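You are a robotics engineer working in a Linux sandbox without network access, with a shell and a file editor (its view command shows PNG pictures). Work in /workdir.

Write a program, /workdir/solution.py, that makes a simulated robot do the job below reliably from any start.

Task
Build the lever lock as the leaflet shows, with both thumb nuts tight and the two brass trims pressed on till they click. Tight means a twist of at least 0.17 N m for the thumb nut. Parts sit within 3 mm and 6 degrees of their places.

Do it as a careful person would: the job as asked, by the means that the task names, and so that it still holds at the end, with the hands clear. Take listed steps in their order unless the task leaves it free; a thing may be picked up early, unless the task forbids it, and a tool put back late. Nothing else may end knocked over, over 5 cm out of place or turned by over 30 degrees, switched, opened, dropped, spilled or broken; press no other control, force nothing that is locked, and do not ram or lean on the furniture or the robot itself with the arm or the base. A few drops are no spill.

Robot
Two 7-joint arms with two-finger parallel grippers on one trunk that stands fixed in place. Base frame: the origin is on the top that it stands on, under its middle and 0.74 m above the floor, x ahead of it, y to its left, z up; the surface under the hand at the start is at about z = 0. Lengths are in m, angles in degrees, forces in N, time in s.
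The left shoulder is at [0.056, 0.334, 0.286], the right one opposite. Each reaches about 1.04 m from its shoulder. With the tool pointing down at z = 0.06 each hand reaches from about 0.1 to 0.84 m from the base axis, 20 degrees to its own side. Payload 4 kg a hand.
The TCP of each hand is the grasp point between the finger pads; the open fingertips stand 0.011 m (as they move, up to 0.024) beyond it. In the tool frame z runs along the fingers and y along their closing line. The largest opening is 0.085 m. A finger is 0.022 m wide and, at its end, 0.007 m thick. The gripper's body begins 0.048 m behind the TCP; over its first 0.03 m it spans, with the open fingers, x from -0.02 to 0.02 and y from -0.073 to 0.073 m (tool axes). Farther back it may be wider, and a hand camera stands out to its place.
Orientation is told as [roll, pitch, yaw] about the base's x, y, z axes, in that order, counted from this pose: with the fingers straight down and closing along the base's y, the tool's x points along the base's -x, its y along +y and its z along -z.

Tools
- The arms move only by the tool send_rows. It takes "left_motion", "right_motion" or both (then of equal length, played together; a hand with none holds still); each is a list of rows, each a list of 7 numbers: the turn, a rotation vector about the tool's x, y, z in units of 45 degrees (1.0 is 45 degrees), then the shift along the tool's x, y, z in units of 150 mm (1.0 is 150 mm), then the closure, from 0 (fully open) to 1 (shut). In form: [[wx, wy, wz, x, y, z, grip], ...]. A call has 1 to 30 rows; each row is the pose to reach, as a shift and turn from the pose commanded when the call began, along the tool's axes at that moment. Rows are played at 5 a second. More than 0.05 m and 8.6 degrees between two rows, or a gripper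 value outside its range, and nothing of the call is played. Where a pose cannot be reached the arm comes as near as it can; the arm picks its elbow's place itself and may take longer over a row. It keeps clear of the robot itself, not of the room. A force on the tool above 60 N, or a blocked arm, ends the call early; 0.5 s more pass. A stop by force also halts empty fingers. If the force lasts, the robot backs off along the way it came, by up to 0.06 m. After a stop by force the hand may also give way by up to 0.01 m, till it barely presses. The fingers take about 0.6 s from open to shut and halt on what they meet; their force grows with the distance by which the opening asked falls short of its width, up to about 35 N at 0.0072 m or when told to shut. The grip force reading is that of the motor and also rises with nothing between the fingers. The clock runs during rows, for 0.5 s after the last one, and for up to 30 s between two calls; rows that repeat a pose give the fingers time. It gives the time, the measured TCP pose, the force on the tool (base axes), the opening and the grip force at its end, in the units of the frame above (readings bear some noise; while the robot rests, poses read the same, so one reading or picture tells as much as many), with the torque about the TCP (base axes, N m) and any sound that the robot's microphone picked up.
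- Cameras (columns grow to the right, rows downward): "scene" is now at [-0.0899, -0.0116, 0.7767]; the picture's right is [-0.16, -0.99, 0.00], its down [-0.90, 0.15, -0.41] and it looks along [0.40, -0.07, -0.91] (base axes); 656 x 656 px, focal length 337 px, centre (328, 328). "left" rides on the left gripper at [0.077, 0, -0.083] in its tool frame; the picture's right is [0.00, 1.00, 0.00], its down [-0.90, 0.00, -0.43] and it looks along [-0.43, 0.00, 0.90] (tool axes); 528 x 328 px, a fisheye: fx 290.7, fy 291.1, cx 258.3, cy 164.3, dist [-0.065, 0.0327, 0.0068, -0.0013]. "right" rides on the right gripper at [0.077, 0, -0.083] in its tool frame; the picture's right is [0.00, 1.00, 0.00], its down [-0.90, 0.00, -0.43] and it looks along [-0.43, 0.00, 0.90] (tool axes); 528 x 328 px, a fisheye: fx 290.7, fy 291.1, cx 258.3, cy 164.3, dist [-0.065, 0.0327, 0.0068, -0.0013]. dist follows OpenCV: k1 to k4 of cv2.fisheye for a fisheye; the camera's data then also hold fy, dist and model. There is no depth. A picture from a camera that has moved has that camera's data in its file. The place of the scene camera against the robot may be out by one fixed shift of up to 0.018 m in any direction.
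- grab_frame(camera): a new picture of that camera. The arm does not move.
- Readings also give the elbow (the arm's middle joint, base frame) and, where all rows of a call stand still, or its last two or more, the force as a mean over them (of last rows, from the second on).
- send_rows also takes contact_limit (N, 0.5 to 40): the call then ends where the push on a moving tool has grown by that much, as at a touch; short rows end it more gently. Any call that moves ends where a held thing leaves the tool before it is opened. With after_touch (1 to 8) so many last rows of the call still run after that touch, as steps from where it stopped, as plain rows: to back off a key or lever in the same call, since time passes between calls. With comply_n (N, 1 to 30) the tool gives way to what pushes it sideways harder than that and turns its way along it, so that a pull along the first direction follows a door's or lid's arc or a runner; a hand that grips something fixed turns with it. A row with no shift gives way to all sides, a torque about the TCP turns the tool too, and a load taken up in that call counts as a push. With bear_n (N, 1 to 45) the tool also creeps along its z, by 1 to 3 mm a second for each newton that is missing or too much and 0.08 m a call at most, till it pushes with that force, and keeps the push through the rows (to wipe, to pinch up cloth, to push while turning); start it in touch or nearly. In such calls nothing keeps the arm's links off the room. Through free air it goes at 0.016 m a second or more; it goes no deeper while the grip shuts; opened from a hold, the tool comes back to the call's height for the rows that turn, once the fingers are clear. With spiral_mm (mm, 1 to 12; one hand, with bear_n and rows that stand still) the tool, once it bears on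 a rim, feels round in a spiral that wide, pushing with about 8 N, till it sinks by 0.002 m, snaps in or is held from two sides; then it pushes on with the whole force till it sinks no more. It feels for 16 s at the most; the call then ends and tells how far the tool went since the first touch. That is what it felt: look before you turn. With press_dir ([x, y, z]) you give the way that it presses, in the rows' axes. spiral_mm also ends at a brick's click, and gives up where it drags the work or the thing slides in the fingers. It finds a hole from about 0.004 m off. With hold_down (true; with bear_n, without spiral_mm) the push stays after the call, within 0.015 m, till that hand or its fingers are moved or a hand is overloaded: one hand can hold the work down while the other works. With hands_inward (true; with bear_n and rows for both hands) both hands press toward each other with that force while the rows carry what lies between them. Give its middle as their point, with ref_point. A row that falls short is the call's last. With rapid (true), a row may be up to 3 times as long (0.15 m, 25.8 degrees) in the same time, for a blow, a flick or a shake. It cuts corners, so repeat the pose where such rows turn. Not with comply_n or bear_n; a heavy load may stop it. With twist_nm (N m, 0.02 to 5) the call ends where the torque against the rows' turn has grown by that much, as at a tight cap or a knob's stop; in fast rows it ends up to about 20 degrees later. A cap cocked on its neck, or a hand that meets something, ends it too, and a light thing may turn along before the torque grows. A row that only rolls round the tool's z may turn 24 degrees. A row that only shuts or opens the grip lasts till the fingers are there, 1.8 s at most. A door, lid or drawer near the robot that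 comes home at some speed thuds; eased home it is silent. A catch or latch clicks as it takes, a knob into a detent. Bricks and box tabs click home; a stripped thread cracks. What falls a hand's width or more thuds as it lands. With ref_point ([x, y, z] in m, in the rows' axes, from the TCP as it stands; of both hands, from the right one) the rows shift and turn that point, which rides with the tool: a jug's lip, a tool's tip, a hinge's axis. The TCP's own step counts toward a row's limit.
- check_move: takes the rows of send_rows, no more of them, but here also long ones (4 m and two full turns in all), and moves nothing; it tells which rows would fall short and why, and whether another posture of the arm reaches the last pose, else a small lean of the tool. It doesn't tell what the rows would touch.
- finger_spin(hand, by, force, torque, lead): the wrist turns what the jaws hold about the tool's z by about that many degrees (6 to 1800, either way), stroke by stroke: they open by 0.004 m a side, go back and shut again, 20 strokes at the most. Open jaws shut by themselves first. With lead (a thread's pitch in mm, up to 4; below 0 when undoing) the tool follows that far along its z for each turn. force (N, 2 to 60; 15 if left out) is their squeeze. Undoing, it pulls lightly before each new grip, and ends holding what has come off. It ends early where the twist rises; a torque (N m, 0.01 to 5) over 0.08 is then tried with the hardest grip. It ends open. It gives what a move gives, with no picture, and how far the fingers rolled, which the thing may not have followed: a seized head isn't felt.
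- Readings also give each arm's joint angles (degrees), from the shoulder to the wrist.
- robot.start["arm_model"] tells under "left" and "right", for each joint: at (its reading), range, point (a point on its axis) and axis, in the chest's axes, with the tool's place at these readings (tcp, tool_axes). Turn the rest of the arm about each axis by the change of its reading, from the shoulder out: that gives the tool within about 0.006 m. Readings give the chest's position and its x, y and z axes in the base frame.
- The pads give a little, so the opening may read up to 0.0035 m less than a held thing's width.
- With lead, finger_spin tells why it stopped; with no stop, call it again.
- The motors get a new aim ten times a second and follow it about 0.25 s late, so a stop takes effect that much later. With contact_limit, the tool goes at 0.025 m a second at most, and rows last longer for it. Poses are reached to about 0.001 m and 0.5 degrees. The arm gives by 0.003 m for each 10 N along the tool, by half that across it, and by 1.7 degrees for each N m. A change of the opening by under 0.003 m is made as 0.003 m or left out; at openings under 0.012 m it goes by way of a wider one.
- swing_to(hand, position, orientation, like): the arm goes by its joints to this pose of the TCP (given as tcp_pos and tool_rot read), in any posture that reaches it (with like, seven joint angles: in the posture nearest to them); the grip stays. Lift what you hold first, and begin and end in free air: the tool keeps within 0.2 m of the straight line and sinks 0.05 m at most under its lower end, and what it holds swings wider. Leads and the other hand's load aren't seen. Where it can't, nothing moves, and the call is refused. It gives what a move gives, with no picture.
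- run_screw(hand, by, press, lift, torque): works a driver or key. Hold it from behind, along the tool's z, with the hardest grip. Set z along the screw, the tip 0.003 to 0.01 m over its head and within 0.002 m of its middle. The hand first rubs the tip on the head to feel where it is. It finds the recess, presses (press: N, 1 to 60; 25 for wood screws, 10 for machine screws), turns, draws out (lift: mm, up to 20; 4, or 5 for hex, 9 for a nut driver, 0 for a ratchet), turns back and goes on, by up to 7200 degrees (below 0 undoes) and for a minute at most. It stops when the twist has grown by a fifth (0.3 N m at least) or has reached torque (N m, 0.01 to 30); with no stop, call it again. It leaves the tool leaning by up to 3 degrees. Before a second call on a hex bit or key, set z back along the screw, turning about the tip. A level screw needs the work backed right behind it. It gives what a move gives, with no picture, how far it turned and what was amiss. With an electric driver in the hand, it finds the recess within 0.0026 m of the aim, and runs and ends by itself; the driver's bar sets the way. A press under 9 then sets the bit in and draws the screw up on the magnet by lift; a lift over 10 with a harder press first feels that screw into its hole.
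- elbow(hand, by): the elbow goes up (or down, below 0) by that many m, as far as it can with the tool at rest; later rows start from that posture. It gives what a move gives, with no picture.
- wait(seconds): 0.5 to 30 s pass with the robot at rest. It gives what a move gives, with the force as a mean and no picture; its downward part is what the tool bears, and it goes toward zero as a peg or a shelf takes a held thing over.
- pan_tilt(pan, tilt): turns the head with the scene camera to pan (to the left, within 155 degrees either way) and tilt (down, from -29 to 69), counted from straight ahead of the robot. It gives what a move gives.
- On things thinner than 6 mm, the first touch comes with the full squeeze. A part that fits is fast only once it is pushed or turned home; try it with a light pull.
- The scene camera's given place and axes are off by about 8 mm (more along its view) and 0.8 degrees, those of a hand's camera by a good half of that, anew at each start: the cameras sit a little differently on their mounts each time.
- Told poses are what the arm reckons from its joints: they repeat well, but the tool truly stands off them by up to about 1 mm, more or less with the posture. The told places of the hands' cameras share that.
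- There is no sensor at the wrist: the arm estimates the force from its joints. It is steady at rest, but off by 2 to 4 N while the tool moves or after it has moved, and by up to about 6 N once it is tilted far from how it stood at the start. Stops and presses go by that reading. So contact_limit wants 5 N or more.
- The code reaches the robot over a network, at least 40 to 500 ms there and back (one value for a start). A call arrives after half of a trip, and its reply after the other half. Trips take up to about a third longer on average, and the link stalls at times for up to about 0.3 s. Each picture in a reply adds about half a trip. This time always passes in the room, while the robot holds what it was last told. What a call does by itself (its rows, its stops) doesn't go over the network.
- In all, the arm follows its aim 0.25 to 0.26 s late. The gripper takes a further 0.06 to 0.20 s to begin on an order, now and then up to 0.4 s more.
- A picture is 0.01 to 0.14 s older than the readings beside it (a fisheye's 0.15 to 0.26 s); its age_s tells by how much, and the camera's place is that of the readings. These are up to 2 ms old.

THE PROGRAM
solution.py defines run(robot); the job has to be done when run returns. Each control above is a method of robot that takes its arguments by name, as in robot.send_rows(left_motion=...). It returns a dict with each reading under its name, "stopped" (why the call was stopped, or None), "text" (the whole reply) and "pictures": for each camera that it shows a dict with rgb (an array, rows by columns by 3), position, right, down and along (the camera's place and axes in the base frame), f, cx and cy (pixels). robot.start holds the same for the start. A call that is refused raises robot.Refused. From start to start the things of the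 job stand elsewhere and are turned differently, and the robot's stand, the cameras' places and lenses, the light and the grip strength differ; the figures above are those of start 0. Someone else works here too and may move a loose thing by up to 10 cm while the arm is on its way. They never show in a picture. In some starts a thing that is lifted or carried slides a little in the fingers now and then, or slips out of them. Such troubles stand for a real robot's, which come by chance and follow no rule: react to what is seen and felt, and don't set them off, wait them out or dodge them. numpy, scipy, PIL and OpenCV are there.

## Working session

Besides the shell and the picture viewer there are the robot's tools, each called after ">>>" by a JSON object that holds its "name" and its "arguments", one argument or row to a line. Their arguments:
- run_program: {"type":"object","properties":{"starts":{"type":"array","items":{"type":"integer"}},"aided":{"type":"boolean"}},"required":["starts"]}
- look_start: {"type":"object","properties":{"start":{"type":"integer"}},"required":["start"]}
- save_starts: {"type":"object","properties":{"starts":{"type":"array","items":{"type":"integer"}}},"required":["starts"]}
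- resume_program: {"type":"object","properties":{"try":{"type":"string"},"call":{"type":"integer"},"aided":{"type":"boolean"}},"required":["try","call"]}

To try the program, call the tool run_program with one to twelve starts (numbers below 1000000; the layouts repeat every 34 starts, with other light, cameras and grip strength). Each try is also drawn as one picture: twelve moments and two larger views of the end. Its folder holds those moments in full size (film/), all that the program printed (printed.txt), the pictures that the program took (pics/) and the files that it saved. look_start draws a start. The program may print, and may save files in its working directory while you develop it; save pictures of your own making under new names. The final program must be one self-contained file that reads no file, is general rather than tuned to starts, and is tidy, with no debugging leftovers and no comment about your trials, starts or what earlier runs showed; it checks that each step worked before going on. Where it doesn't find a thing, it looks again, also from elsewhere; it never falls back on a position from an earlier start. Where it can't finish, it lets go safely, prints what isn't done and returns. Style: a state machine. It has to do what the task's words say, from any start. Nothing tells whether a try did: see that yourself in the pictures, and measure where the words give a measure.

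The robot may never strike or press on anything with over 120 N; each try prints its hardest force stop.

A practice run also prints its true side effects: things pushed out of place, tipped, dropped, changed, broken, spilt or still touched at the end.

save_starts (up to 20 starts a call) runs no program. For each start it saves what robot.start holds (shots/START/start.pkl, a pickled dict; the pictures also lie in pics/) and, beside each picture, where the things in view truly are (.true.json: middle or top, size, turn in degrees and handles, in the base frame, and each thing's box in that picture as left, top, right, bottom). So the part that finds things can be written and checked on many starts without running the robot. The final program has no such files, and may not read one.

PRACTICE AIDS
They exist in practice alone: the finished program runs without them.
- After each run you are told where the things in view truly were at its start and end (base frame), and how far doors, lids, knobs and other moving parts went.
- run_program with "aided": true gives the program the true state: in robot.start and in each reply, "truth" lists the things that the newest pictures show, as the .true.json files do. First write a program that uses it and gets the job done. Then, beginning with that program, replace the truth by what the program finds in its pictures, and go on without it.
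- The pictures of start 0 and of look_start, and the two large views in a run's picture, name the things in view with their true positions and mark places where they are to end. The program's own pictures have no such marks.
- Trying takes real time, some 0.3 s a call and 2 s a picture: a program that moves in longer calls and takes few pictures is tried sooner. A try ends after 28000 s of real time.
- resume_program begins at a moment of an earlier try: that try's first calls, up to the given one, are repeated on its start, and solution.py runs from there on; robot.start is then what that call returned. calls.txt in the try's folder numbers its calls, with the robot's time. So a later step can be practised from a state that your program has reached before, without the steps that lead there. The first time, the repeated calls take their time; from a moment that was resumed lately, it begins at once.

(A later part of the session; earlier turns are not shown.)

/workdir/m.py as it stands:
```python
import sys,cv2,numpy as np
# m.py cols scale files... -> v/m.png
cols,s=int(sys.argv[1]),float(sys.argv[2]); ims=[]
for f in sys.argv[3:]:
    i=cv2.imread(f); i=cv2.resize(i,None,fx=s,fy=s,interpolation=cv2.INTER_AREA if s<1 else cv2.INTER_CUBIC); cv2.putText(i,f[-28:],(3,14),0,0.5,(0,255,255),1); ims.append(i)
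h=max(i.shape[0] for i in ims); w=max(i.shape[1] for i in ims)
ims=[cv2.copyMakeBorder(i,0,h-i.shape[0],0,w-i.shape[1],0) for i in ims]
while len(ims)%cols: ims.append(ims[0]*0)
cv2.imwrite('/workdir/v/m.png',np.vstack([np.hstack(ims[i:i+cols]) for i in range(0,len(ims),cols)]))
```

>>> {"name": "run_program", "arguments": {
  "starts": [610,612,627,628,629,630,631,632,633]
}}

```text
start 610: the program ran to its end; ended at 1490 s after 740 calls; force stops 0; side effects: none; picture: runs/041_start610/film.png
truly, at the start (base frame, m): latch bolt middle [0.173, -0.038, 0.009], turned 27.0 degrees; latch follower middle [0.345, -0.193, 0.011], turned -162.0 degrees; snib slide middle [0.281, 0.065, 0.01], turned -92.0 degrees; dead bolt middle [0.183, 0.054, 0.012], turned 14.0 degrees; red lever plate middle [0.369, 0.185, 0.018], turned 0.0 degrees; blue lever plate middle [0.463, 0.129, 0.018], turned 0.0 degrees; yellow lever plate middle [0.275, 0.186, 0.018], turned 0.0 degrees; green lever plate middle [0.275, 0.13, 0.018], turned 0.0 degrees; purple lever plate middle [0.369, 0.129, 0.018], turned 0.0 degrees; key barrel middle [0.44, -0.115, 0.011], turned -151.0 degrees; spacer sleeve middle [0.531, -0.034, 0.013], turned 126.0 degrees; spacer sleeve middle [0.759, 0.124, 0.013], turned -83.0 degrees; clear lock plate middle [0.726, -0.056, 0.009], turned 169.0 degrees; spindle knob middle [0.585, -0.038, 0.034], turned -13.0 degrees; lever key middle [0.615, 0.171, 0.044], turned 0.0 degrees; thumb nut middle [0.145, 0.297, 0.007], turned -39.0 degrees
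truly, at the end (base frame, m): latch bolt middle [0.378, 0.024, 0.031], turned 0.0 degrees; latch spring middle [0.46, 0.028, 0.029], turned 180.0 degrees; latch follower middle [0.435, -0.005, 0.033], turned -2.0 degrees; snib slide middle [0.485, -0.039, 0.032], turned 0.0 degrees; dead bolt middle [0.365, -0.015, 0.034], turned 0.0 degrees; red lever plate middle [0.383, -0.015, 0.028], turned 0.0 degrees; yellow lever plate middle [0.383, -0.015, 0.036], turned 0.0 degrees; green lever plate middle [0.383, -0.015, 0.04], turned 0.0 degrees; purple lever plate middle [0.383, -0.015, 0.044], turned -1.0 degrees; key barrel middle [0.388, -0.041, 0.033], turned 0.0 degrees; spacer sleeve middle [0.353, -0.047, 0.035], turned 133.0 degrees; spacer sleeve middle [0.47, 0.005, 0.035], turned -66.0 degrees; clear lock plate middle [0.41, -0.007, 0.056], turned 0.0 degrees; spindle knob middle [0.437, -0.015, 0.059], turned 0.0 degrees; lever key middle [0.388, -0.041, 0.058], turned 1.0 degrees; thumb nut middle [0.47, 0.005, 0.058], turned -71.0 degrees
The lock is built.

start 612: the program ran to its end; ended at 1702 s after 781 calls; force stops 0; side effects: none; picture: runs/041_start612/film.png
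truly, at the start (base frame, m): latch bolt middle [0.24, 0.137, 0.009], turned 92.0 degrees; latch spring middle [0.387, -0.128, 0.007], turned -140.0 degrees; latch follower middle [0.075, 0.079, 0.011], turned 70.0 degrees; snib slide middle [0.507, 0.227, 0.01], turned -31.0 degrees; dead bolt middle [0.188, 0.255, 0.012], turned 172.0 degrees; red lever plate middle [0.481, -0.111, 0.018], turned -90.0 degrees; blue lever plate middle [0.425, -0.205, 0.018], turned -90.0 degrees; yellow lever plate middle [0.481, -0.017, 0.018], turned -90.0 degrees; green lever plate middle [0.425, -0.017, 0.018], turned -90.0 degrees; purple lever plate middle [0.425, -0.111, 0.018], turned -90.0 degrees; key barrel middle [0.16, -0.083, 0.011], turned 5.0 degrees; spacer sleeve middle [0.316, -0.475, 0.013], turned 48.0 degrees; spacer sleeve middle [0.217, -0.212, 0.013], turned 175.0 degrees; clear lock plate middle [0.224, -0.339, 0.009], turned 146.0 degrees; spindle knob middle [0.507, -0.376, 0.012], turned 145.0 degrees; lever key middle [0.452, -0.298, 0.044], turned -94.0 degrees
truly, at the end (base frame, m): latch bolt middle [0.324, -0.078, 0.031], turned -90.0 degrees; latch spring middle [0.328, -0.161, 0.029], turned 90.0 degrees; latch follower middle [0.295, -0.135, 0.033], turned -90.0 degrees; snib slide middle [0.261, -0.186, 0.032], turned -90.0 degrees; dead bolt middle [0.285, -0.064, 0.034], turned -90.0 degrees; green lever plate middle [0.285, -0.083, 0.04], turned -91.0 degrees; purple lever plate middle [0.285, -0.083, 0.044], turned -90.0 degrees; key barrel middle [0.259, -0.088, 0.033], turned -90.0 degrees; spacer sleeve middle [0.253, -0.054, 0.035], turned 154.0 degrees; clear lock plate middle [0.293, -0.11, 0.056], turned -90.0 degrees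; spindle knob middle [0.285, -0.138, 0.059], turned 91.0 degrees; lever key middle [0.259, -0.088, 0.058], turned -90.0 degrees; thumb nut middle [0.253, -0.054, 0.058], turned -68.0 degrees; thumb nut middle [0.305, -0.17, 0.058], turned 133.0 degrees; knob rose middle [0.285, -0.138, 0.055], turned -126.0 degrees; keyhole shield middle [0.255, -0.088, 0.055], turned -91.0 degrees
The lock is built.

start 627: the program ran to its end; ended at 1592 s after 793 calls; force stops 0; side effects: none; picture: runs/041_start627/film.png
truly, at the start (base frame, m): latch bolt middle [0.209, 0.197, 0.009], turned 4.0 degrees; latch spring middle [0.243, -0.145, 0.007], turned 13.0 degrees; latch follower middle [0.162, 0.364, 0.011], turned -95.0 degrees; snib slide middle [0.343, 0.336, 0.01], turned -11.0 degrees; dead bolt middle [0.236, 0.256, 0.012], turned 0.0 degrees; red lever plate middle [0.393, 0.153, 0.018], turned -92.0 degrees; blue lever plate middle [0.334, 0.061, 0.018], turned -92.0 degrees; yellow lever plate middle [0.396, 0.247, 0.018], turned -92.0 degrees; green lever plate middle [0.34, 0.249, 0.018], turned -92.0 degrees; purple lever plate middle [0.337, 0.155, 0.018], turned -92.0 degrees; key barrel middle [0.082, 0.486, 0.011], turned 79.0 degrees; spacer sleeve middle [0.344, -0.106, 0.021], turned -118.0 degrees; spacer sleeve middle [0.436, -0.228, 0.013], turned 116.0 degrees; clear lock plate middle [0.055, -0.189, 0.009], turned -12.0 degrees; spindle knob middle [0.211, -0.242, 0.034], turned -15.0 degrees; lever key middle [0.37, -0.06, 0.044], turned -86.0 degrees
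truly, at the end (base frame, m): latch bolt middle [0.224, 0.122, 0.031], turned -90.0 degrees; latch spring middle [0.228, 0.04, 0.029], turned -90.0 degrees; latch follower middle [0.194, 0.065, 0.033], turned -89.0 degrees; snib slide middle [0.161, 0.015, 0.032], turned -90.0 degrees; dead bolt middle [0.185, 0.135, 0.034], turned -90.0 degrees; red lever plate middle [0.185, 0.117, 0.028], turned -90.0 degrees; blue lever plate middle [0.185, 0.117, 0.032], turned -90.0 degrees; yellow lever plate middle [0.185, 0.118, 0.036], turned -90.0 degrees; green lever plate middle [0.185, 0.117, 0.04], turned -90.0 degrees; purple lever plate middle [0.185, 0.117, 0.044], turned -90.0 degrees; key barrel middle [0.159, 0.112, 0.033], turned -90.0 degrees; spacer sleeve middle [0.205, 0.029, 0.035], turned 150.0 degrees; spacer sleeve middle [0.154, 0.146, 0.035], turned -164.0 degrees; clear lock plate middle [0.194, 0.091, 0.056], turned -90.0 degrees; spindle knob middle [0.185, 0.062, 0.059], turned 1.0 degrees; lever key middle [0.158, 0.113, 0.058], turned -90.0 degrees
The lock is built.

start 628: the program ran to its end; ended at 1646 s after 844 calls; force stops 0; side effects: none; picture: runs/041_start628/film.png
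truly, at the start (base frame, m): latch bolt middle [0.027, 0.609, 0.009], turned -77.0 degrees; latch spring middle [0.277, 0.238, 0.007], turned -156.0 degrees; latch follower middle [0.235, 0.605, 0.011], turned -137.0 degrees; snib slide middle [0.157, 0.506, 0.01], turned -143.0 degrees; dead bolt middle [0.327, 0.562, 0.012], turned 9.0 degrees; red lever plate middle [0.425, 0.343, 0.018], turned -88.0 degrees; blue lever plate middle [0.373, 0.247, 0.018], turned -88.0 degrees; yellow lever plate middle [0.421, 0.437, 0.018], turned -88.0 degrees; green lever plate middle [0.365, 0.435, 0.018], turned -88.0 degrees; purple lever plate middle [0.369, 0.341, 0.018], turned -88.0 degrees; key barrel middle [0.294, 0.452, 0.011], turned -18.0 degrees; spacer sleeve middle [0.115, 0.246, 0.013], turned 104.0 degrees; spacer sleeve middle [0.363, 0.177, 0.013], turned 100.0 degrees; clear lock plate middle [0.233, 0.101, 0.009], turned -67.0 degrees; spindle knob middle [0.432, -0.01, 0.034], turned -164.0 degrees; lever key middle [0.421, 0.135, 0.044], turned -90.0 degrees
truly, at the end (base frame, m): latch bolt middle [0.274, 0.373, 0.031], turned -90.0 degrees; latch spring middle [0.279, 0.29, 0.029], turned -90.0 degrees; latch follower middle [0.245, 0.314, 0.033], turned -91.0 degrees; snib slide middle [0.211, 0.265, 0.032], turned -91.0 degrees; dead bolt middle [0.236, 0.385, 0.034], turned -90.0 degrees; red lever plate middle [0.235, 0.368, 0.028], turned -90.0 degrees; blue lever plate middle [0.235, 0.368, 0.032], turned -90.0 degrees; yellow lever plate middle [0.235, 0.367, 0.036], turned -90.0 degrees; green lever plate middle [0.235, 0.367, 0.04], turned -90.0 degrees; purple lever plate middle [0.235, 0.368, 0.044], turned -90.0 degrees; key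 barrel middle [0.209, 0.362, 0.033], turned -91.0 degrees; spacer sleeve middle [0.255, 0.279, 0.035], turned 79.0 degrees; spacer sleeve middle [0.204, 0.396, 0.035], turned 116.0 degrees; clear lock plate middle [0.243, 0.34, 0.056], turned -90.0 degrees; spindle knob middle [0.235, 0.312, 0.059], turned 180.0 degrees; lever key middle [0.209, 0.362, 0.058], turned -90.0 degrees
sleeve: the fingers did not close on it
clear plate: it slipped out of the right hand
The lock is built.

start 629: the program ran to its end; ended at 1750 s after 840 calls; force stops 0; side effects: none; picture: runs/041_start629/film.png
truly, at the start (base frame, m): latch bolt middle [0.097, 0.645, 0.009], turned 160.0 degrees; latch spring middle [0.186, 0.308, 0.007], turned 70.0 degrees; latch follower middle [0.38, 0.671, 0.011], turned 100.0 degrees; snib slide middle [0.254, 0.568, 0.01], turned -91.0 degrees; dead bolt middle [0.365, 0.606, 0.012], turned 162.0 degrees; red lever plate middle [0.491, 0.393, 0.018], turned -90.0 degrees; blue lever plate middle [0.435, 0.299, 0.018], turned -90.0 degrees; yellow lever plate middle [0.49, 0.487, 0.018], turned -90.0 degrees; green lever plate middle [0.434, 0.487, 0.018], turned -90.0 degrees; purple lever plate middle [0.435, 0.393, 0.018], turned -90.0 degrees; key barrel middle [0.22, 0.521, 0.011], turned -155.0 degrees; spacer sleeve middle [0.381, 0.204, 0.013], turned -147.0 degrees; spacer sleeve middle [0.249, 0.268, 0.013], turned -122.0 degrees; clear lock plate middle [0.223, 0.125, 0.009], turned 104.0 degrees; spindle knob middle [0.335, 0.262, 0.034], turned 173.0 degrees; lever key middle [0.476, 0.122, 0.044], turned -101.0 degrees
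truly, at the end (base frame, m): latch bolt middle [0.324, 0.422, 0.031], turned -90.0 degrees; latch spring middle [0.328, 0.34, 0.029], turned 90.0 degrees; latch follower middle [0.294, 0.365, 0.033], turned -89.0 degrees; snib slide middle [0.262, 0.315, 0.032], turned -90.0 degrees; dead bolt middle [0.285, 0.436, 0.034], turned -90.0 degrees; red lever plate middle [0.285, 0.418, 0.028], turned -90.0 degrees; blue lever plate middle [0.286, 0.418, 0.032], turned -90.0 degrees; green lever plate middle [0.285, 0.417, 0.04], turned -90.0 degrees; purple lever plate middle [0.286, 0.417, 0.044], turned -90.0 degrees; key barrel middle [0.259, 0.412, 0.033], turned -89.0 degrees; spacer sleeve middle [0.254, 0.446, 0.035], turned -143.0 degrees; spacer sleeve middle [0.306, 0.33, 0.035], turned -100.0 degrees; clear lock plate middle [0.293, 0.389, 0.056], turned -90.0 degrees; spindle knob middle [0.284, 0.362, 0.059], turned -179.0 degrees; lever key middle [0.259, 0.412, 0.058], turned -90.0 degrees; thumb nut middle [0.305, 0.33, 0.058], turned -12.0 degrees
sleeve: it does not go into its place
The lock is built.

start 630: the program ran to its end; ended at 674 s after 328 calls; force stops 0; side effects: none; picture: runs/041_start630/film.png
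truly, at the start (base frame, m): latch bolt middle [0.239, 0.304, 0.009], turned 36.0 degrees; latch spring middle [0.508, -0.19, 0.007], turned 87.0 degrees; latch follower middle [0.411, 0.294, 0.011], turned -124.0 degrees; snib slide middle [0.062, 0.206, 0.01], turned -145.0 degrees; dead bolt middle [0.157, 0.093, 0.012], turned 8.0 degrees; red lever plate middle [0.478, -0.114, 0.018], turned -94.0 degrees; blue lever plate middle [0.415, -0.203, 0.018], turned -94.0 degrees; yellow lever plate middle [0.485, -0.02, 0.018], turned -94.0 degrees; green lever plate middle [0.429, -0.016, 0.018], turned -94.0 degrees; purple lever plate middle [0.422, -0.11, 0.018], turned -94.0 degrees; key barrel middle [0.462, 0.185, 0.011], turned -71.0 degrees; spacer sleeve middle [0.142, -0.347, 0.013], turned -45.0 degrees; spacer sleeve middle [0.434, -0.36, 0.021], turned 83.0 degrees; clear lock plate middle [0.294, -0.344, 0.009], turned -91.0 degrees; spindle knob middle [0.548, -0.426, 0.034], turned 27.0 degrees; lever key middle [0.47, -0.327, 0.044], turned -95.0 degrees
truly, at the end (base frame, m): latch bolt middle [0.324, -0.078, 0.031], turned -90.0 degrees; latch spring middle [0.328, -0.16, 0.029], turned 90.0 degrees; latch follower middle [0.296, -0.135, 0.033], turned -90.0 degrees; snib slide middle [0.261, -0.185, 0.032], turned -89.0 degrees; dead bolt middle [0.285, -0.064, 0.034], turned -90.0 degrees; red lever plate middle [0.339, -0.1, 0.033], turned -90.0 degrees; blue lever plate middle [0.415, -0.203, 0.018], turned -94.0 degrees; yellow lever plate middle [0.485, -0.02, 0.018], turned -94.0 degrees; green lever plate middle [0.429, -0.016, 0.018], turned -94.0 degrees; purple lever plate middle [0.422, -0.11, 0.018], turned -94.0 degrees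; key barrel middle [0.462, 0.185, 0.011], turned -71.0 degrees; spacer sleeve middle [0.142, -0.347, 0.013], turned -45.0 degrees; spacer sleeve middle [0.434, -0.36, 0.021], turned 83.0 degrees; clear lock plate middle [0.294, -0.344, 0.009], turned -91.0 degrees; spindle knob middle [0.548, -0.426, 0.034], turned 27.0 degrees; lever key middle [0.47, -0.327, 0.044], turned -95.0 degrees
red lever: it slipped out of the left hand
red lever: too many tries to find a way to take it
Not done: red lever, blue lever, yellow lever, green lever, purple lever, sleeve, sleeve, key barrel, clear plate, thumb nut, thumb nut, oval trim, round trim, key, knob

start 631: the program ran to its end; ended at 1507 s after 762 calls; force stops 0; side effects: none; picture: runs/041_start631/film.png
truly, at the start (base frame, m): latch bolt middle [0.495, 0.768, 0.009], turned -86.0 degrees; latch spring middle [0.338, 0.52, 0.007], turned -53.0 degrees; latch follower middle [0.142, 0.389, 0.011], turned 101.0 degrees; snib slide middle [0.5, 0.636, 0.01], turned 64.0 degrees; dead bolt middle [0.283, 0.796, 0.012], turned -2.0 degrees; red lever plate middle [0.479, 0.408, 0.018], turned -85.0 degrees; blue lever plate middle [0.43, 0.31, 0.018], turned -85.0 degrees; yellow lever plate middle [0.471, 0.502, 0.018], turned -85.0 degrees; green lever plate middle [0.416, 0.498, 0.018], turned -85.0 degrees; purple lever plate middle [0.423, 0.404, 0.018], turned -85.0 degrees; key barrel middle [0.191, 0.43, 0.011], turned -74.0 degrees; spacer sleeve middle [0.256, 0.259, 0.013], turned -129.0 degrees; spacer sleeve middle [0.431, 0.21, 0.013], turned 14.0 degrees; clear lock plate middle [0.229, 0.091, 0.009], turned 161.0 degrees; spindle knob middle [0.213, 0.21, 0.034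], turned -85.0 degrees; lever key middle [0.474, 0.141, 0.044], turned -84.0 degrees
truly, at the end (base frame, m): latch bolt middle [0.324, 0.422, 0.031], turned -90.0 degrees; latch spring middle [0.328, 0.34, 0.029], turned 90.0 degrees; latch follower middle [0.295, 0.364, 0.033], turned -90.0 degrees; snib slide middle [0.262, 0.314, 0.032], turned -90.0 degrees; dead bolt middle [0.285, 0.436, 0.034], turned -90.0 degrees; red lever plate middle [0.285, 0.418, 0.028], turned -90.0 degrees; blue lever plate middle [0.286, 0.418, 0.032], turned -90.0 degrees; yellow lever plate middle [0.286, 0.417, 0.036], turned -91.0 degrees; green lever plate middle [0.285, 0.417, 0.04], turned -91.0 degrees; purple lever plate middle [0.285, 0.417, 0.044], turned -90.0 degrees; key barrel middle [0.258, 0.411, 0.033], turned -90.0 degrees; spacer sleeve middle [0.305, 0.33, 0.035], turned -113.0 degrees; spacer sleeve middle [0.253, 0.446, 0.035], turned 29.0 degrees; clear lock plate middle [0.293, 0.389, 0.056], turned -90.0 degrees; spindle knob middle [0.285, 0.361, 0.059], turned -89.0 degrees; lever key middle [0.258, 0.411, 0.058], turned -88.0 degrees
The lock is built.

start 632: the program ran to its end; ended at 1435 s after 743 calls; force stops 0; side effects: none; picture: runs/041_start632/film.png
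truly, at the start (base frame, m): latch bolt middle [0.159, 0.025, 0.009], turned 6.0 degrees; latch spring middle [0.49, 0.222, 0.007], turned -8.0 degrees; latch follower middle [0.458, -0.179, 0.011], turned -137.0 degrees; snib slide middle [0.139, -0.077, 0.01], turned -123.0 degrees; dead bolt middle [0.071, 0.168, 0.012], turned 102.0 degrees; red lever plate middle [0.384, 0.179, 0.018], turned -8.0 degrees; blue lever plate middle [0.469, 0.11, 0.018], turned -8.0 degrees; yellow lever plate middle [0.291, 0.192, 0.018], turned -8.0 degrees; green lever plate middle [0.283, 0.137, 0.018], turned -8.0 degrees; purple lever plate middle [0.376, 0.123, 0.018], turned -8.0 degrees; key barrel middle [0.559, 0.002, 0.011], turned 8.0 degrees; spacer sleeve middle [0.729, 0.07, 0.013], turned -80.0 degrees; spacer sleeve middle [0.723, 0.126, 0.013], turned 154.0 degrees; clear lock plate middle [0.649, -0.166, 0.009], turned 28.0 degrees; spindle knob middle [0.66, 0.252, 0.034], turned 90.0 degrees; lever key middle [0.606, 0.159, 0.044], turned -3.0 degrees
truly, at the end (base frame, m): latch bolt middle [0.378, 0.024, 0.031], turned 0.0 degrees; latch spring middle [0.46, 0.028, 0.029], turned 0.0 degrees; latch follower middle [0.435, -0.006, 0.033], turned 0.0 degrees; snib slide middle [0.485, -0.039, 0.032], turned 0.0 degrees; dead bolt middle [0.365, -0.015, 0.034], turned 0.0 degrees; blue lever plate middle [0.383, -0.016, 0.032], turned 0.0 degrees; green lever plate middle [0.383, -0.015, 0.04], turned 0.0 degrees; purple lever plate middle [0.383, -0.015, 0.044], turned 0.0 degrees; key barrel middle [0.388, -0.041, 0.033], turned 1.0 degrees; spacer sleeve middle [0.469, 0.005, 0.035], turned -55.0 degrees; clear lock plate middle [0.41, -0.007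, 0.056], turned 0.0 degrees; spindle knob middle [0.438, -0.015, 0.059], turned 90.0 degrees; lever key middle [0.388, -0.042, 0.058], turned 1.0 degrees; thumb nut middle [0.47, 0.005, 0.058], turned 97.0 degrees; thumb nut middle [0.354, -0.047, 0.058], turned 116.0 degrees; knob rose middle [0.438, -0.015, 0.055], turned 104.0 degrees
The lock is built.

start 633: the program ran to its end; ended at 1386 s after 706 calls; force stops 0; side effects: none; picture: runs/041_start633/film.png
truly, at the start (base frame, m): latch bolt middle [0.323, 0.568, 0.009], turned 89.0 degrees; latch spring middle [0.498, 0.607, 0.007], turned -41.0 degrees; latch follower middle [0.23, 0.768, 0.011], turned 5.0 degrees; snib slide middle [0.172, 0.645, 0.01], turned 10.0 degrees; dead bolt middle [-0.001, 0.578, 0.012], turned 156.0 degrees; red lever plate middle [0.484, 0.38, 0.018], turned -91.0 degrees; blue lever plate middle [0.426, 0.287, 0.018], turned -91.0 degrees; yellow lever plate middle [0.486, 0.474, 0.018], turned -91.0 degrees; green lever plate middle [0.43, 0.475, 0.018], turned -91.0 degrees; purple lever plate middle [0.428, 0.381, 0.018], turned -91.0 degrees; key barrel middle [0.383, 0.66, 0.011], turned 60.0 degrees; spacer sleeve middle [0.19, 0.336, 0.013], turned -78.0 degrees; spacer sleeve middle [0.114, 0.198, 0.013], turned -91.0 degrees; clear lock plate middle [0.29, 0.179, 0.009], turned -86.0 degrees; spindle knob middle [0.58, 0.123, 0.034], turned -93.0 degrees; lever key middle [0.463, 0.175, 0.044], turned -87.0 degrees
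truly, at the end (base frame, m): latch bolt middle [0.324, 0.422, 0.031], turned -90.0 degrees; latch spring middle [0.328, 0.34, 0.029], turned 90.0 degrees; latch follower middle [0.295, 0.365, 0.033], turned -89.0 degrees; snib slide middle [0.262, 0.315, 0.032], turned -90.0 degrees; dead bolt middle [0.285, 0.435, 0.034], turned -90.0 degrees; green lever plate middle [0.285, 0.417, 0.04], turned -90.0 degrees; purple lever plate middle [0.285, 0.418, 0.044], turned -90.0 degrees; key barrel middle [0.258, 0.412, 0.033], turned -90.0 degrees; spacer sleeve middle [0.305, 0.33, 0.035], turned -51.0 degrees; spacer sleeve middle [0.254, 0.446, 0.035], turned -57.0 degrees; clear lock plate middle [0.293, 0.389, 0.056], turned -90.0 degrees; spindle knob middle [0.285, 0.362, 0.059], turned -89.0 degrees; lever key middle [0.259, 0.412, 0.058], turned -90.0 degrees; thumb nut middle [0.253, 0.446, 0.058], turned -33.0 degrees; thumb nut middle [0.305, 0.33, 0.058], turned 161.0 degrees; knob rose middle [0.285, 0.361, 0.055], turned -149.0 degrees
The lock is built.
```

```bash
cd /workdir; for k in 612 627 628 629 631 632 633; do echo == $k; grep -E "INJECT|press |EXP|pop|snap|centred" runs/041_start$k/log.txt | grep -v ">>" | cut -c1-170 | head -50; done
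```

```text
== 612
627 1439s !! send_rows None ['heard: snap']
627 1439s press oval trim {'snap': 1} [-0.80 6.50 22.80] [0.20 -0.35 0.31] 0.00
664 1501s !! send_rows None ['heard: snap']
664 1501s press round trim {'snap': 2} [-2.70 8.70 26.20] [-0.12 0.16 0.41] 0.00
772 1690s centred 0.18
== 627
627 1336s !! send_rows None ['heard: snap']
627 1336s press oval trim {'snap': 1} [0.30 -8.80 23.80] [0.30 -0.16 0.31] 0.00
665 1386s INJECT fake snap round trim
743 1502s centred 0.61
752 1512s INJECT fake pop
764 1534s press knob {'snap': 2, 'pop': 1} [-5.50 8.50 52.10] [0.03 0.02 -0.29] 0.00
778 1562s press oval trim {'snap': 2, 'pop': 1} [-4.70 5.40 54.70] [-0.20 -0.26 0.31] 0.00
791 1590s !! send_rows None ['heard: snap']
791 1590s press knob {'snap': 3, 'pop': 1} [-1.40 -7.90 29.80] [-0.37 0.22 -1.89] 0.00
== 628
671 1368s INJECT fake snap oval trim
719 1444s !! send_rows None ['heard: snap']
719 1444s press round trim {'snap': 2} [-0.90 -10.00 33.20] [0.78 0.66 1.01] 0.00
750 1493s INJECT fake pop
768 1531s press round trim {'snap': 2, 'pop': 1} [-3.60 -18.70 44.10] [0.08 0.76 1.01] 0.00
781 1564s !! send_rows None ['heard: snap']
781 1564s press oval trim {'snap': 3, 'pop': 1} [0.40 -3.50 17.90] [0.43 0.96 1.06] 10.00
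835 1636s centred 0.48
== 629
676 1480s !! send_rows None ['heard: snap']
676 1480s press oval trim {'snap': 1} [-3.70 -3.50 34.20] [0.27 -0.30 0.16] 10.00
711 1529s INJECT fake snap round trim
790 1654s centred 1.65
804 1672s INJECT fake pop
816 1696s press knob {'snap': 2, 'pop': 1} [-7.30 -5.70 52.50] [0.10 -0.63 -0.89] 0.00
828 1728s press oval trim {'snap': 2, 'pop': 1} [-6.40 -2.90 55.90] [-0.87 0.10 0.06] 10.00
838 1747s !! send_rows None ['heard: snap']
838 1747s press knob {'snap': 3, 'pop': 1} [-4.10 1.70 33.50] [0.65 0.12 -1.66] 5.00
== 631
598 1272s !! send_rows None ['heard: snap']
598 1272s press oval trim {'snap': 1} [-3.80 -0.30 30.80] [0.13 -0.18 0.16] 10.00
634 1328s !! send_rows None ['heard: snap']
634 1328s press round trim {'snap': 2} [-2.80 0.80 33.80] [0.64 -0.07 0.04] 5.00
710 1434s centred -1.30
714 1439s EXP down2 {'snap': 2} [-0.40 3.30 5.70] 0.01 [0.37 0.11 0.00]
715 1440s EXP twist+ {'snap': 2} [0.50 1.70 7.40] -0.02 [0.57 1.31 0.00]
716 1442s EXP twist- {'snap': 2} [1.20 2.20 4.30] 0.11 [0.47 -0.09 0.00]
718 1444s EXP back {'snap': 2} [1.80 1.80 1.00] -0.05 [-0.23 0.21 0.10]
719 1446s EXP down5 {'snap': 2} [0.30 2.10 15.90] -0.07 [-0.03 0.11 0.00]
720 1447s EXP twist+ {'snap': 2} [-0.20 1.30 14.70] -0.06 [0.07 0.71 -0.10]
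721 1448s EXP twist- {'snap': 2} [-1.40 2.80 13.00] 0.13 [0.97 -0.29 -0.20]
723 1451s EXP back {'snap': 2} [0.10 4.50 -0.50] -0.06 [0.67 0.21 -0.30]
724 1452s EXP side (1.5, 0) {'snap': 2} [-0.40 2.60 -0.60] -0.05 [1.47 0.01 -0.30]
725 1454s EXP  lift {'snap': 2} [-0.20 4.10 -2.10] -0.07 [1.37 0.11 4.20]
727 1457s EXP  back {'snap': 2} [0.60 1.70 -1.50] -0.07 [0.17 0.01 -0.10]
728 1458s EXP side (-1.5, 0) {'snap': 2} [1.00 1.60 -1.10] -0.08 [-1.13 0.01 0.00]
729 1460s EXP  lift {'snap': 2} [-0.50 1.90 -0.60] -0.13 [-1.13 -0.09 4.10]
731 1463s EXP  back {'snap': 2} [0.90 1.50 0.10] -0.11 [0.47 -0.09 -0.40]
732 1464s EXP side (0, 1.5) {'snap': 2} [2.10 -2.30 0.80] -0.08 [0.17 0.91 -0.10]
733 1465s EXP  lift {'snap': 2} [2.70 -0.20 -2.20] -0.12 [0.37 1.11 3.60]
735 1468s EXP  back {'snap': 2} [2.00 1.60 -0.80] -0.07 [-0.03 -0.39 0.10]
736 1470s EXP side (0, -1.5) {'snap': 2} [2.40 2.00 -0.60] 0.04 [-0.03 -1.39 0.20]
737 1471s EXP  lift {'snap': 2} [0.80 3.70 -1.80] 0.03 [-0.23 -1.29 4.00]
739 1474s EXP  back {'snap': 2} [0.80 2.60 -0.20] 0.08 [-0.03 0.21 0.00]
740 1476s EXP side (3, 0) {'snap': 2} [-2.10 2.60 1.40] 0.10 [1.47 0.21 -0.10]
741 1477s EXP  lift {'snap': 2} [-1.60 2.20 -0.90] 0.09 [1.87 -0.39 3.00]
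743 1481s EXP  back {'snap': 2} [2.20 3.80 0.60] 0.12 [0.37 0.41 0.30]
744 1482s EXP side (-3, 0) {'snap': 2} [3.50 3.00 0.30] 0.09 [-1.23 0.01 -0.10]
745 1484s EXP  lift {'snap': 2} [3.70 1.90 -1.80] 0.04 [-1.33 0.11 3.10]
747 1487s EXP  back {'snap': 2} [-0.80 2.30 -0.60] 0.01 [0.27 0.01 -0.10]
748 1488s EXP side (0, 3) {'snap': 2} [-0.10 -4.70 -0.50] 0.02 [0.57 1.21 -0.40]
749 1490s EXP  lift {'snap': 2} [2.30 -4.60 -4.00] -0.02 [0.57 1.41 2.50]
751 1493s EXP  back {'snap': 2} [0.80 2.10 0.00] 0.01 [0.37 0.01 0.00]
752 1494s EXP side (0, -3) {'snap': 2} [0.10 6.10 0.00] 0.05 [-0.03 -1.59 0.00]
753 1496s EXP  lift {'snap': 2} [1.10 5.60 -3.10] 0.04 [-0.13 -1.99 3.10]
755 1499s EXP  back {'snap': 2} [0.90 1.60 0.70] 0.03 [0.17 0.01 0.20]
== 632
585 1217s !! send_rows None ['heard: snap']
585 1217s press oval trim {'snap': 1} [-6.80 -5.70 30.40] [-0.34 -0.37 0.71] 0.00
621 1272s !! send_rows None ['heard: snap']
621 1272s press round trim {'snap': 2} [-3.50 -3.40 21.40] [0.15 -0.04 0.31] 0.00
691 1365s centred 1.40
695 1369s EXP down2 {'snap': 2} [0.00 -0.20 5.00] -0.03 [-0.16 -0.03 -0.10]
696 1370s EXP twist+ {'snap': 2} [0.80 1.00 2.80] -0.01 [0.94 -0.53 0.00]
697 1372s EXP twist- {'snap': 2} [-0.90 -0.60 3.50] 0.03 [0.14 -1.03 0.10]
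699 1374s EXP back {'snap': 2} [0.90 1.20 1.70] -0.04 [0.04 0.37 -0.10]
700 1376s EXP down5 {'snap': 2} [-1.40 3.10 11.10] -0.04 [0.14 0.27 -0.10]
701 1377s EXP twist+ {'snap': 2} [1.40 2.10 8.20] -0.04 [1.04 -0.03 -0.30]
702 1378s EXP twist- {'snap': 2} [1.20 -1.00 8.10] -0.04 [1.04 -1.43 0.00]
704 1382s EXP back {'snap': 2} [-0.90 -0.30 0.70] -0.03 [-0.46 -0.43 -0.30]
705 1383s EXP side (1.5, 0) {'snap': 2} [0.30 -0.70 0.10] -0.04 [1.14 0.17 -0.10]
706 1384s EXP  lift {'snap': 2} [0.20 0.60 0.10] -0.09 [1.34 0.37 4.00]
708 1387s EXP  back {'snap': 2} [1.00 1.40 0.80] -0.04 [-0.06 -0.33 -0.20]
709 1388s EXP side (-1.5, 0) {'snap': 2} [2.40 0.30 0.50] -0.04 [-0.56 -0.53 -0.10]
710 1390s EXP  lift {'snap': 2} [4.10 -1.60 -2.40] -0.10 [-0.66 -0.33 3.10]
712 1393s EXP  back {'snap': 2} [1.80 -0.40 -1.10] -0.02 [-0.16 -0.33 0.10]
713 1394s EXP side (0, 1.5) {'snap': 2} [3.60 -1.60 0.00] -0.01 [0.44 1.07 -0.20]
714 1395s EXP  lift {'snap': 2} [3.70 -2.70 -1.60] -0.10 [0.34 1.27 3.50]
716 1398s EXP  back {'snap': 2} [0.60 -0.30 0.00] 0.01 [-0.16 -0.13 0.00]
717 1399s EXP side (0, -1.5) {'snap': 2} [0.50 0.40 1.60] -0.00 [-0.16 -1.13 -0.10]
718 1401s EXP  lift {'snap': 2} [0.90 0.60 -0.40] -0.08 [-0.06 -1.03 3.90]
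720 1404s EXP  back {'snap': 2} [0.50 -0.50 0.20] -0.01 [-0.26 -0.23 0.10]
721 1405s EXP side (3, 0) {'snap': 2} [-2.60 0.40 0.70] -0.01 [2.54 0.27 -0.10]
722 1406s EXP  lift {'snap': 2} [-2.20 -0.40 -1.60] -0.05 [2.54 0.17 4.20]
724 1409s EXP  back {'snap': 2} [0.50 -0.10 -0.40] 0.05 [0.04 0.07 0.00]
725 1411s EXP side (-3, 0) {'snap': 2} [5.30 -1.20 -1.30] 0.07 [-0.36 0.17 0.10]
726 1412s EXP  lift {'snap': 2} [3.90 -0.10 -2.00] -0.05 [-1.06 -0.53 3.70]
728 1415s EXP  back {'snap': 2} [0.70 -0.20 0.70] -0.02 [0.14 0.07 0.10]
729 1416s EXP side (0, 3) {'snap': 2} [1.10 -3.20 -0.70] -0.06 [0.34 1.37 0.00]
730 1418s EXP  lift {'snap': 2} [0.20 -3.80 -1.60] -0.12 [0.14 1.37 3.10]
732 1421s EXP  back {'snap': 2} [0.40 -0.80 0.70] 0.02 [0.24 0.07 -0.10]
733 1423s EXP side (0, -3) {'snap': 2} [0.40 1.50 1.00] 0.04 [-0.16 -1.23 -0.20]
734 1424s EXP  lift {'snap': 2} [0.50 2.70 -1.80] -0.00 [0.64 -1.83 2.90]
736 1427s EXP  back {'snap': 2} [1.30 0.50 1.20] -0.02 [0.14 -0.23 0.10]
== 633
559 1160s INJECT fake snap oval trim
596 1216s !! send_rows None ['heard: snap']
596 1216s press round trim {'snap': 2} [-4.80 2.70 31.20] [0.04 0.09 0.04] 5.00
675 1327s centred 0.03
684 1337s INJECT fake pop
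695 1358s press knob {'snap': 2, 'pop': 1} [-7.40 -0.70 55.90] [2.67 0.31 -1.99] 0.00
704 1384s !! send_rows None ['heard: snap']
704 1384s press oval trim {'snap': 3, 'pop': 1} [-4.00 -0.70 29.50] [0.08 0.10 0.26] 10.00
```

```bash
cd /workdir && tail -40 runs/041_start630/log.txt | cut -c1-220; ls runs/041_start630 | tail -30; grep -c OK /tmp/moved.log; grep -c far /tmp/moved.log; grep DEAD /tmp/moved.log
```

```text
273 571s align 0.61 [-0.07 -0.07 0.41] held [-0.23 0.06 -0.05] [-0.31 -0.22 -0.25]
273 571s >> insert 4
275 578s insert [-0.01 0.24 -0.86] [-0.10 -1.40 2.50]
275 578s >> release 4
280 586s >> inspect 4
281 586s sits 1.28 [0.11 -0.13 -0.68] [-0.25 -0.51 -0.13]
281 586s >> note_done 4
281 586s >> choose 5
281 586s plan red lever left 1.60 True 0.00 0.00 0.12 0.87 26 0.00
281 586s >> approach 5
286 600s close look 0.81 [0.38 0.12 -0.00] [-0.00 0.00 0.46] 0
286 600s >> grasp 5
289 605s down [-0.07 0.09 0.03] 36 35.90
290 607s closed 26.00 26 [-2.50 -0.50 0.50]
291 608s >> carry 5
296 614s !! swing_to stopped (left hand): the held thing left the tool; the commanded pose is now the measured one []
296 614s TROUBLE carry it slipped out of the left hand
296 614s >> note_slip 5
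298 617s >> choose 5
298 617s >> examine 5
305 626s identify [0.19 0.67]
305 626s examined 0.67 [336.91 -100.53 35.23] [13.46 -2.85 -5.07] 49.57 [55.06 49.59]
305 626s >> choose 5
305 626s >> choose 5
305 626s >> examine 5
313 640s identify [0.57 0.63 0.61]
313 640s examined 0.63 [337.30 -100.44 35.61] [0.39 0.09 0.38] 49.75 [55.45 49.75]
313 640s >> choose 5
313 640s >> choose 5
313 640s >> examine 5
320 655s identify [0.58 0.63 0.63]
320 655s examined 0.63 [337.31 -100.05 34.61] [0.01 0.38 -1.00] 48.92 [55.20 48.92]
320 655s >> choose 5
320 655s >> choose 5
320 655s >> examine 5
327 669s identify [0.59 0.67]
327 669s examined 0.67 [337.23 -100.16 35.00] [-0.07 -0.11 0.39] 50.23 [55.22 50.23]
327 669s >> choose 5
327 669s TROUBLE choose too many tries to find a way to take it
327 669s >> give_up 5
p028_align.pkl
p029_inspect.pkl
p030_approach.pkl
p031_align.pkl
p032_inspect.pkl
p033_approach.pkl
p034_align.pkl
p035_inspect.pkl
p036_approach.pkl
p037_align.pkl
p038_align.pkl
p039_align.pkl
p040_inspect.pkl
p041_approach.pkl
p042_align.pkl
p043_inspect.pkl
p044_approach.pkl
p045_examine.pkl
p046_examine.pkl
p047_examine.pkl
p048_examine.pkl
p049_examine.pkl
p050_examine.pkl
p051_examine.pkl
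p052_examine.pkl
pics
printed.txt
solution.py
st
text.txt
783
334
DEAD | 28 | 0 | sleeve | [648. 323.  12.] | near 112 room 10 | 195s | NONE
DEAD | 4 | 1 | knob | [660. 337.  34.] | near 128 room 12 | 121s | NONE
DEAD | 26 | 1 | spring | [702. 149.   6.] | near 177 room 8 | 50s | NONE
DEAD | 28 | 1 | sleeve | [643. 321.  12.] | near 110 room 5 | 157s | NONE
DEAD | 4 | 2 | knob | [655. 353.  34.] | near 144 room 7 | 129s | NONE
```

```bash
cd /workdir && ls runs/041_start630/o*.jpg | tail -4; python m.py 2 0.6 runs/041_start630/o046_examine.jpg runs/041_start630/o052_examine.jpg; cat dev/pk.py; wc -l /tmp/moved.log; pgrep -af t_moved
```

```text
runs/041_start630/o046_examine.jpg
runs/041_start630/o048_examine.jpg
runs/041_start630/o050_examine.jpg
runs/041_start630/o052_examine.jpg
"""tools + loaders for the harness' pickles"""
exec(open('/workdir/dev/tools.py').read())
_n,_s=note,show
exec(open('/workdir/dev/r_dev.py').read())
note,show=_n,_s
_G['robot']=object()
def rundir(r): return sorted(glob.glob(f'/workdir/runs/{r}*'))[-1]
def pic(r,n):
    f=glob.glob(f'{rundir(r)}/p{n:03d}_*.pkl')[0]; p=_load(f); p.name=os.path.basename(f)[:-4]; return p
def states(r):
    """call number -> (job, state name, calls, pics)"""
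    out=[]
    for f in glob.glob(f'{rundir(r)}/st/*.pkl'): out.append((float(f[:-4].split('_')[-1]),f))
    return [f for _,f in sorted(out)]
def state_at(r,t):
    return _load(min(states(r),key=lambda f:abs(float(f[:-4].split('_')[-1])-t)))
def raw(p,s=2,box=None):
    return overlay(p,[],s=s,box=box or [0,0,528,328])
1129 /tmp/moved.log
```

View /workdir/v/m.png

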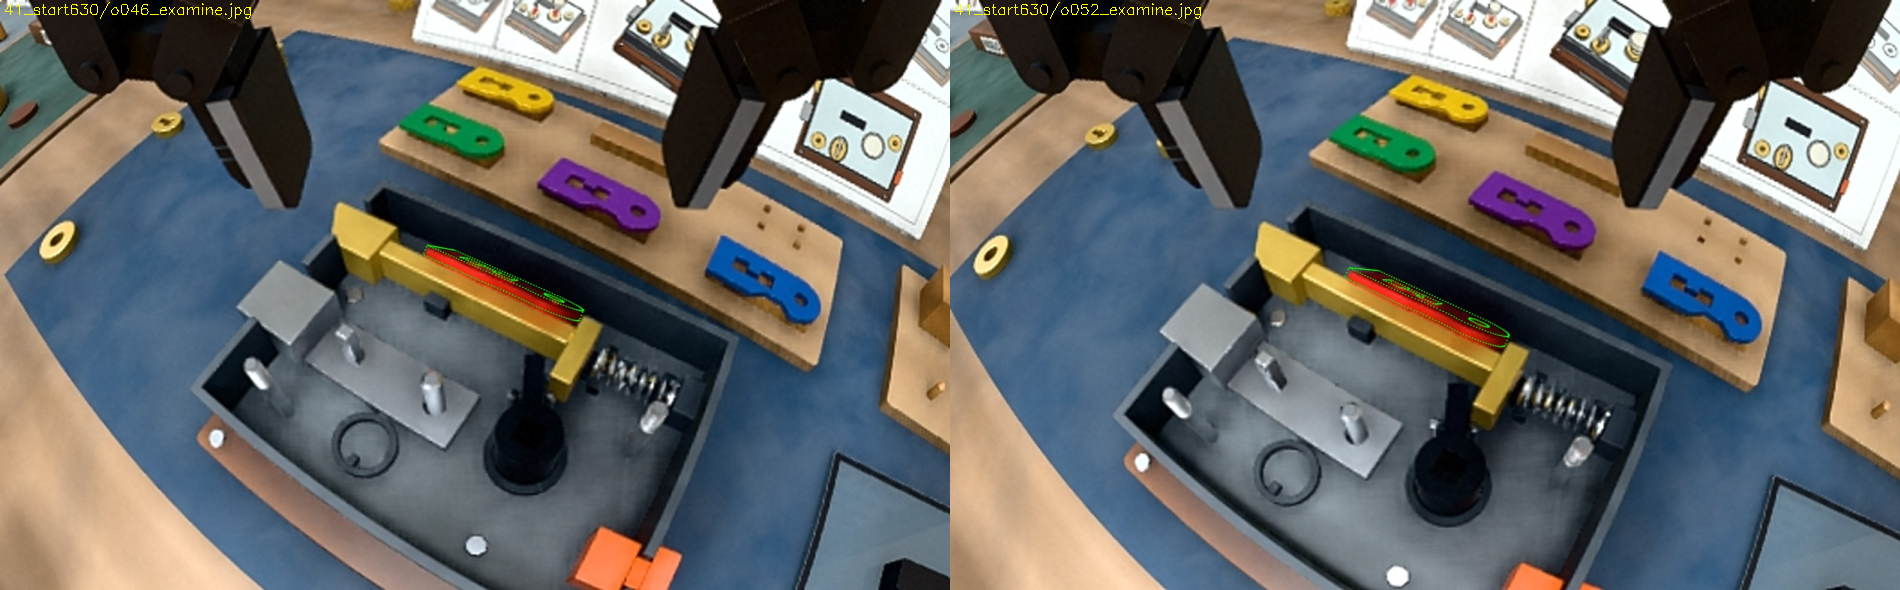

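```bash
cd /workdir && pkill -f t_moved; python dev/final.py && cp solution.py dev/final_v13.py; grep -n "note(\|show(" solution.py | head
```

```text
undefined: set()
unused: []
unread attrs: []
2893 lines; longest 145 over 130: 12 over 120: 84
```

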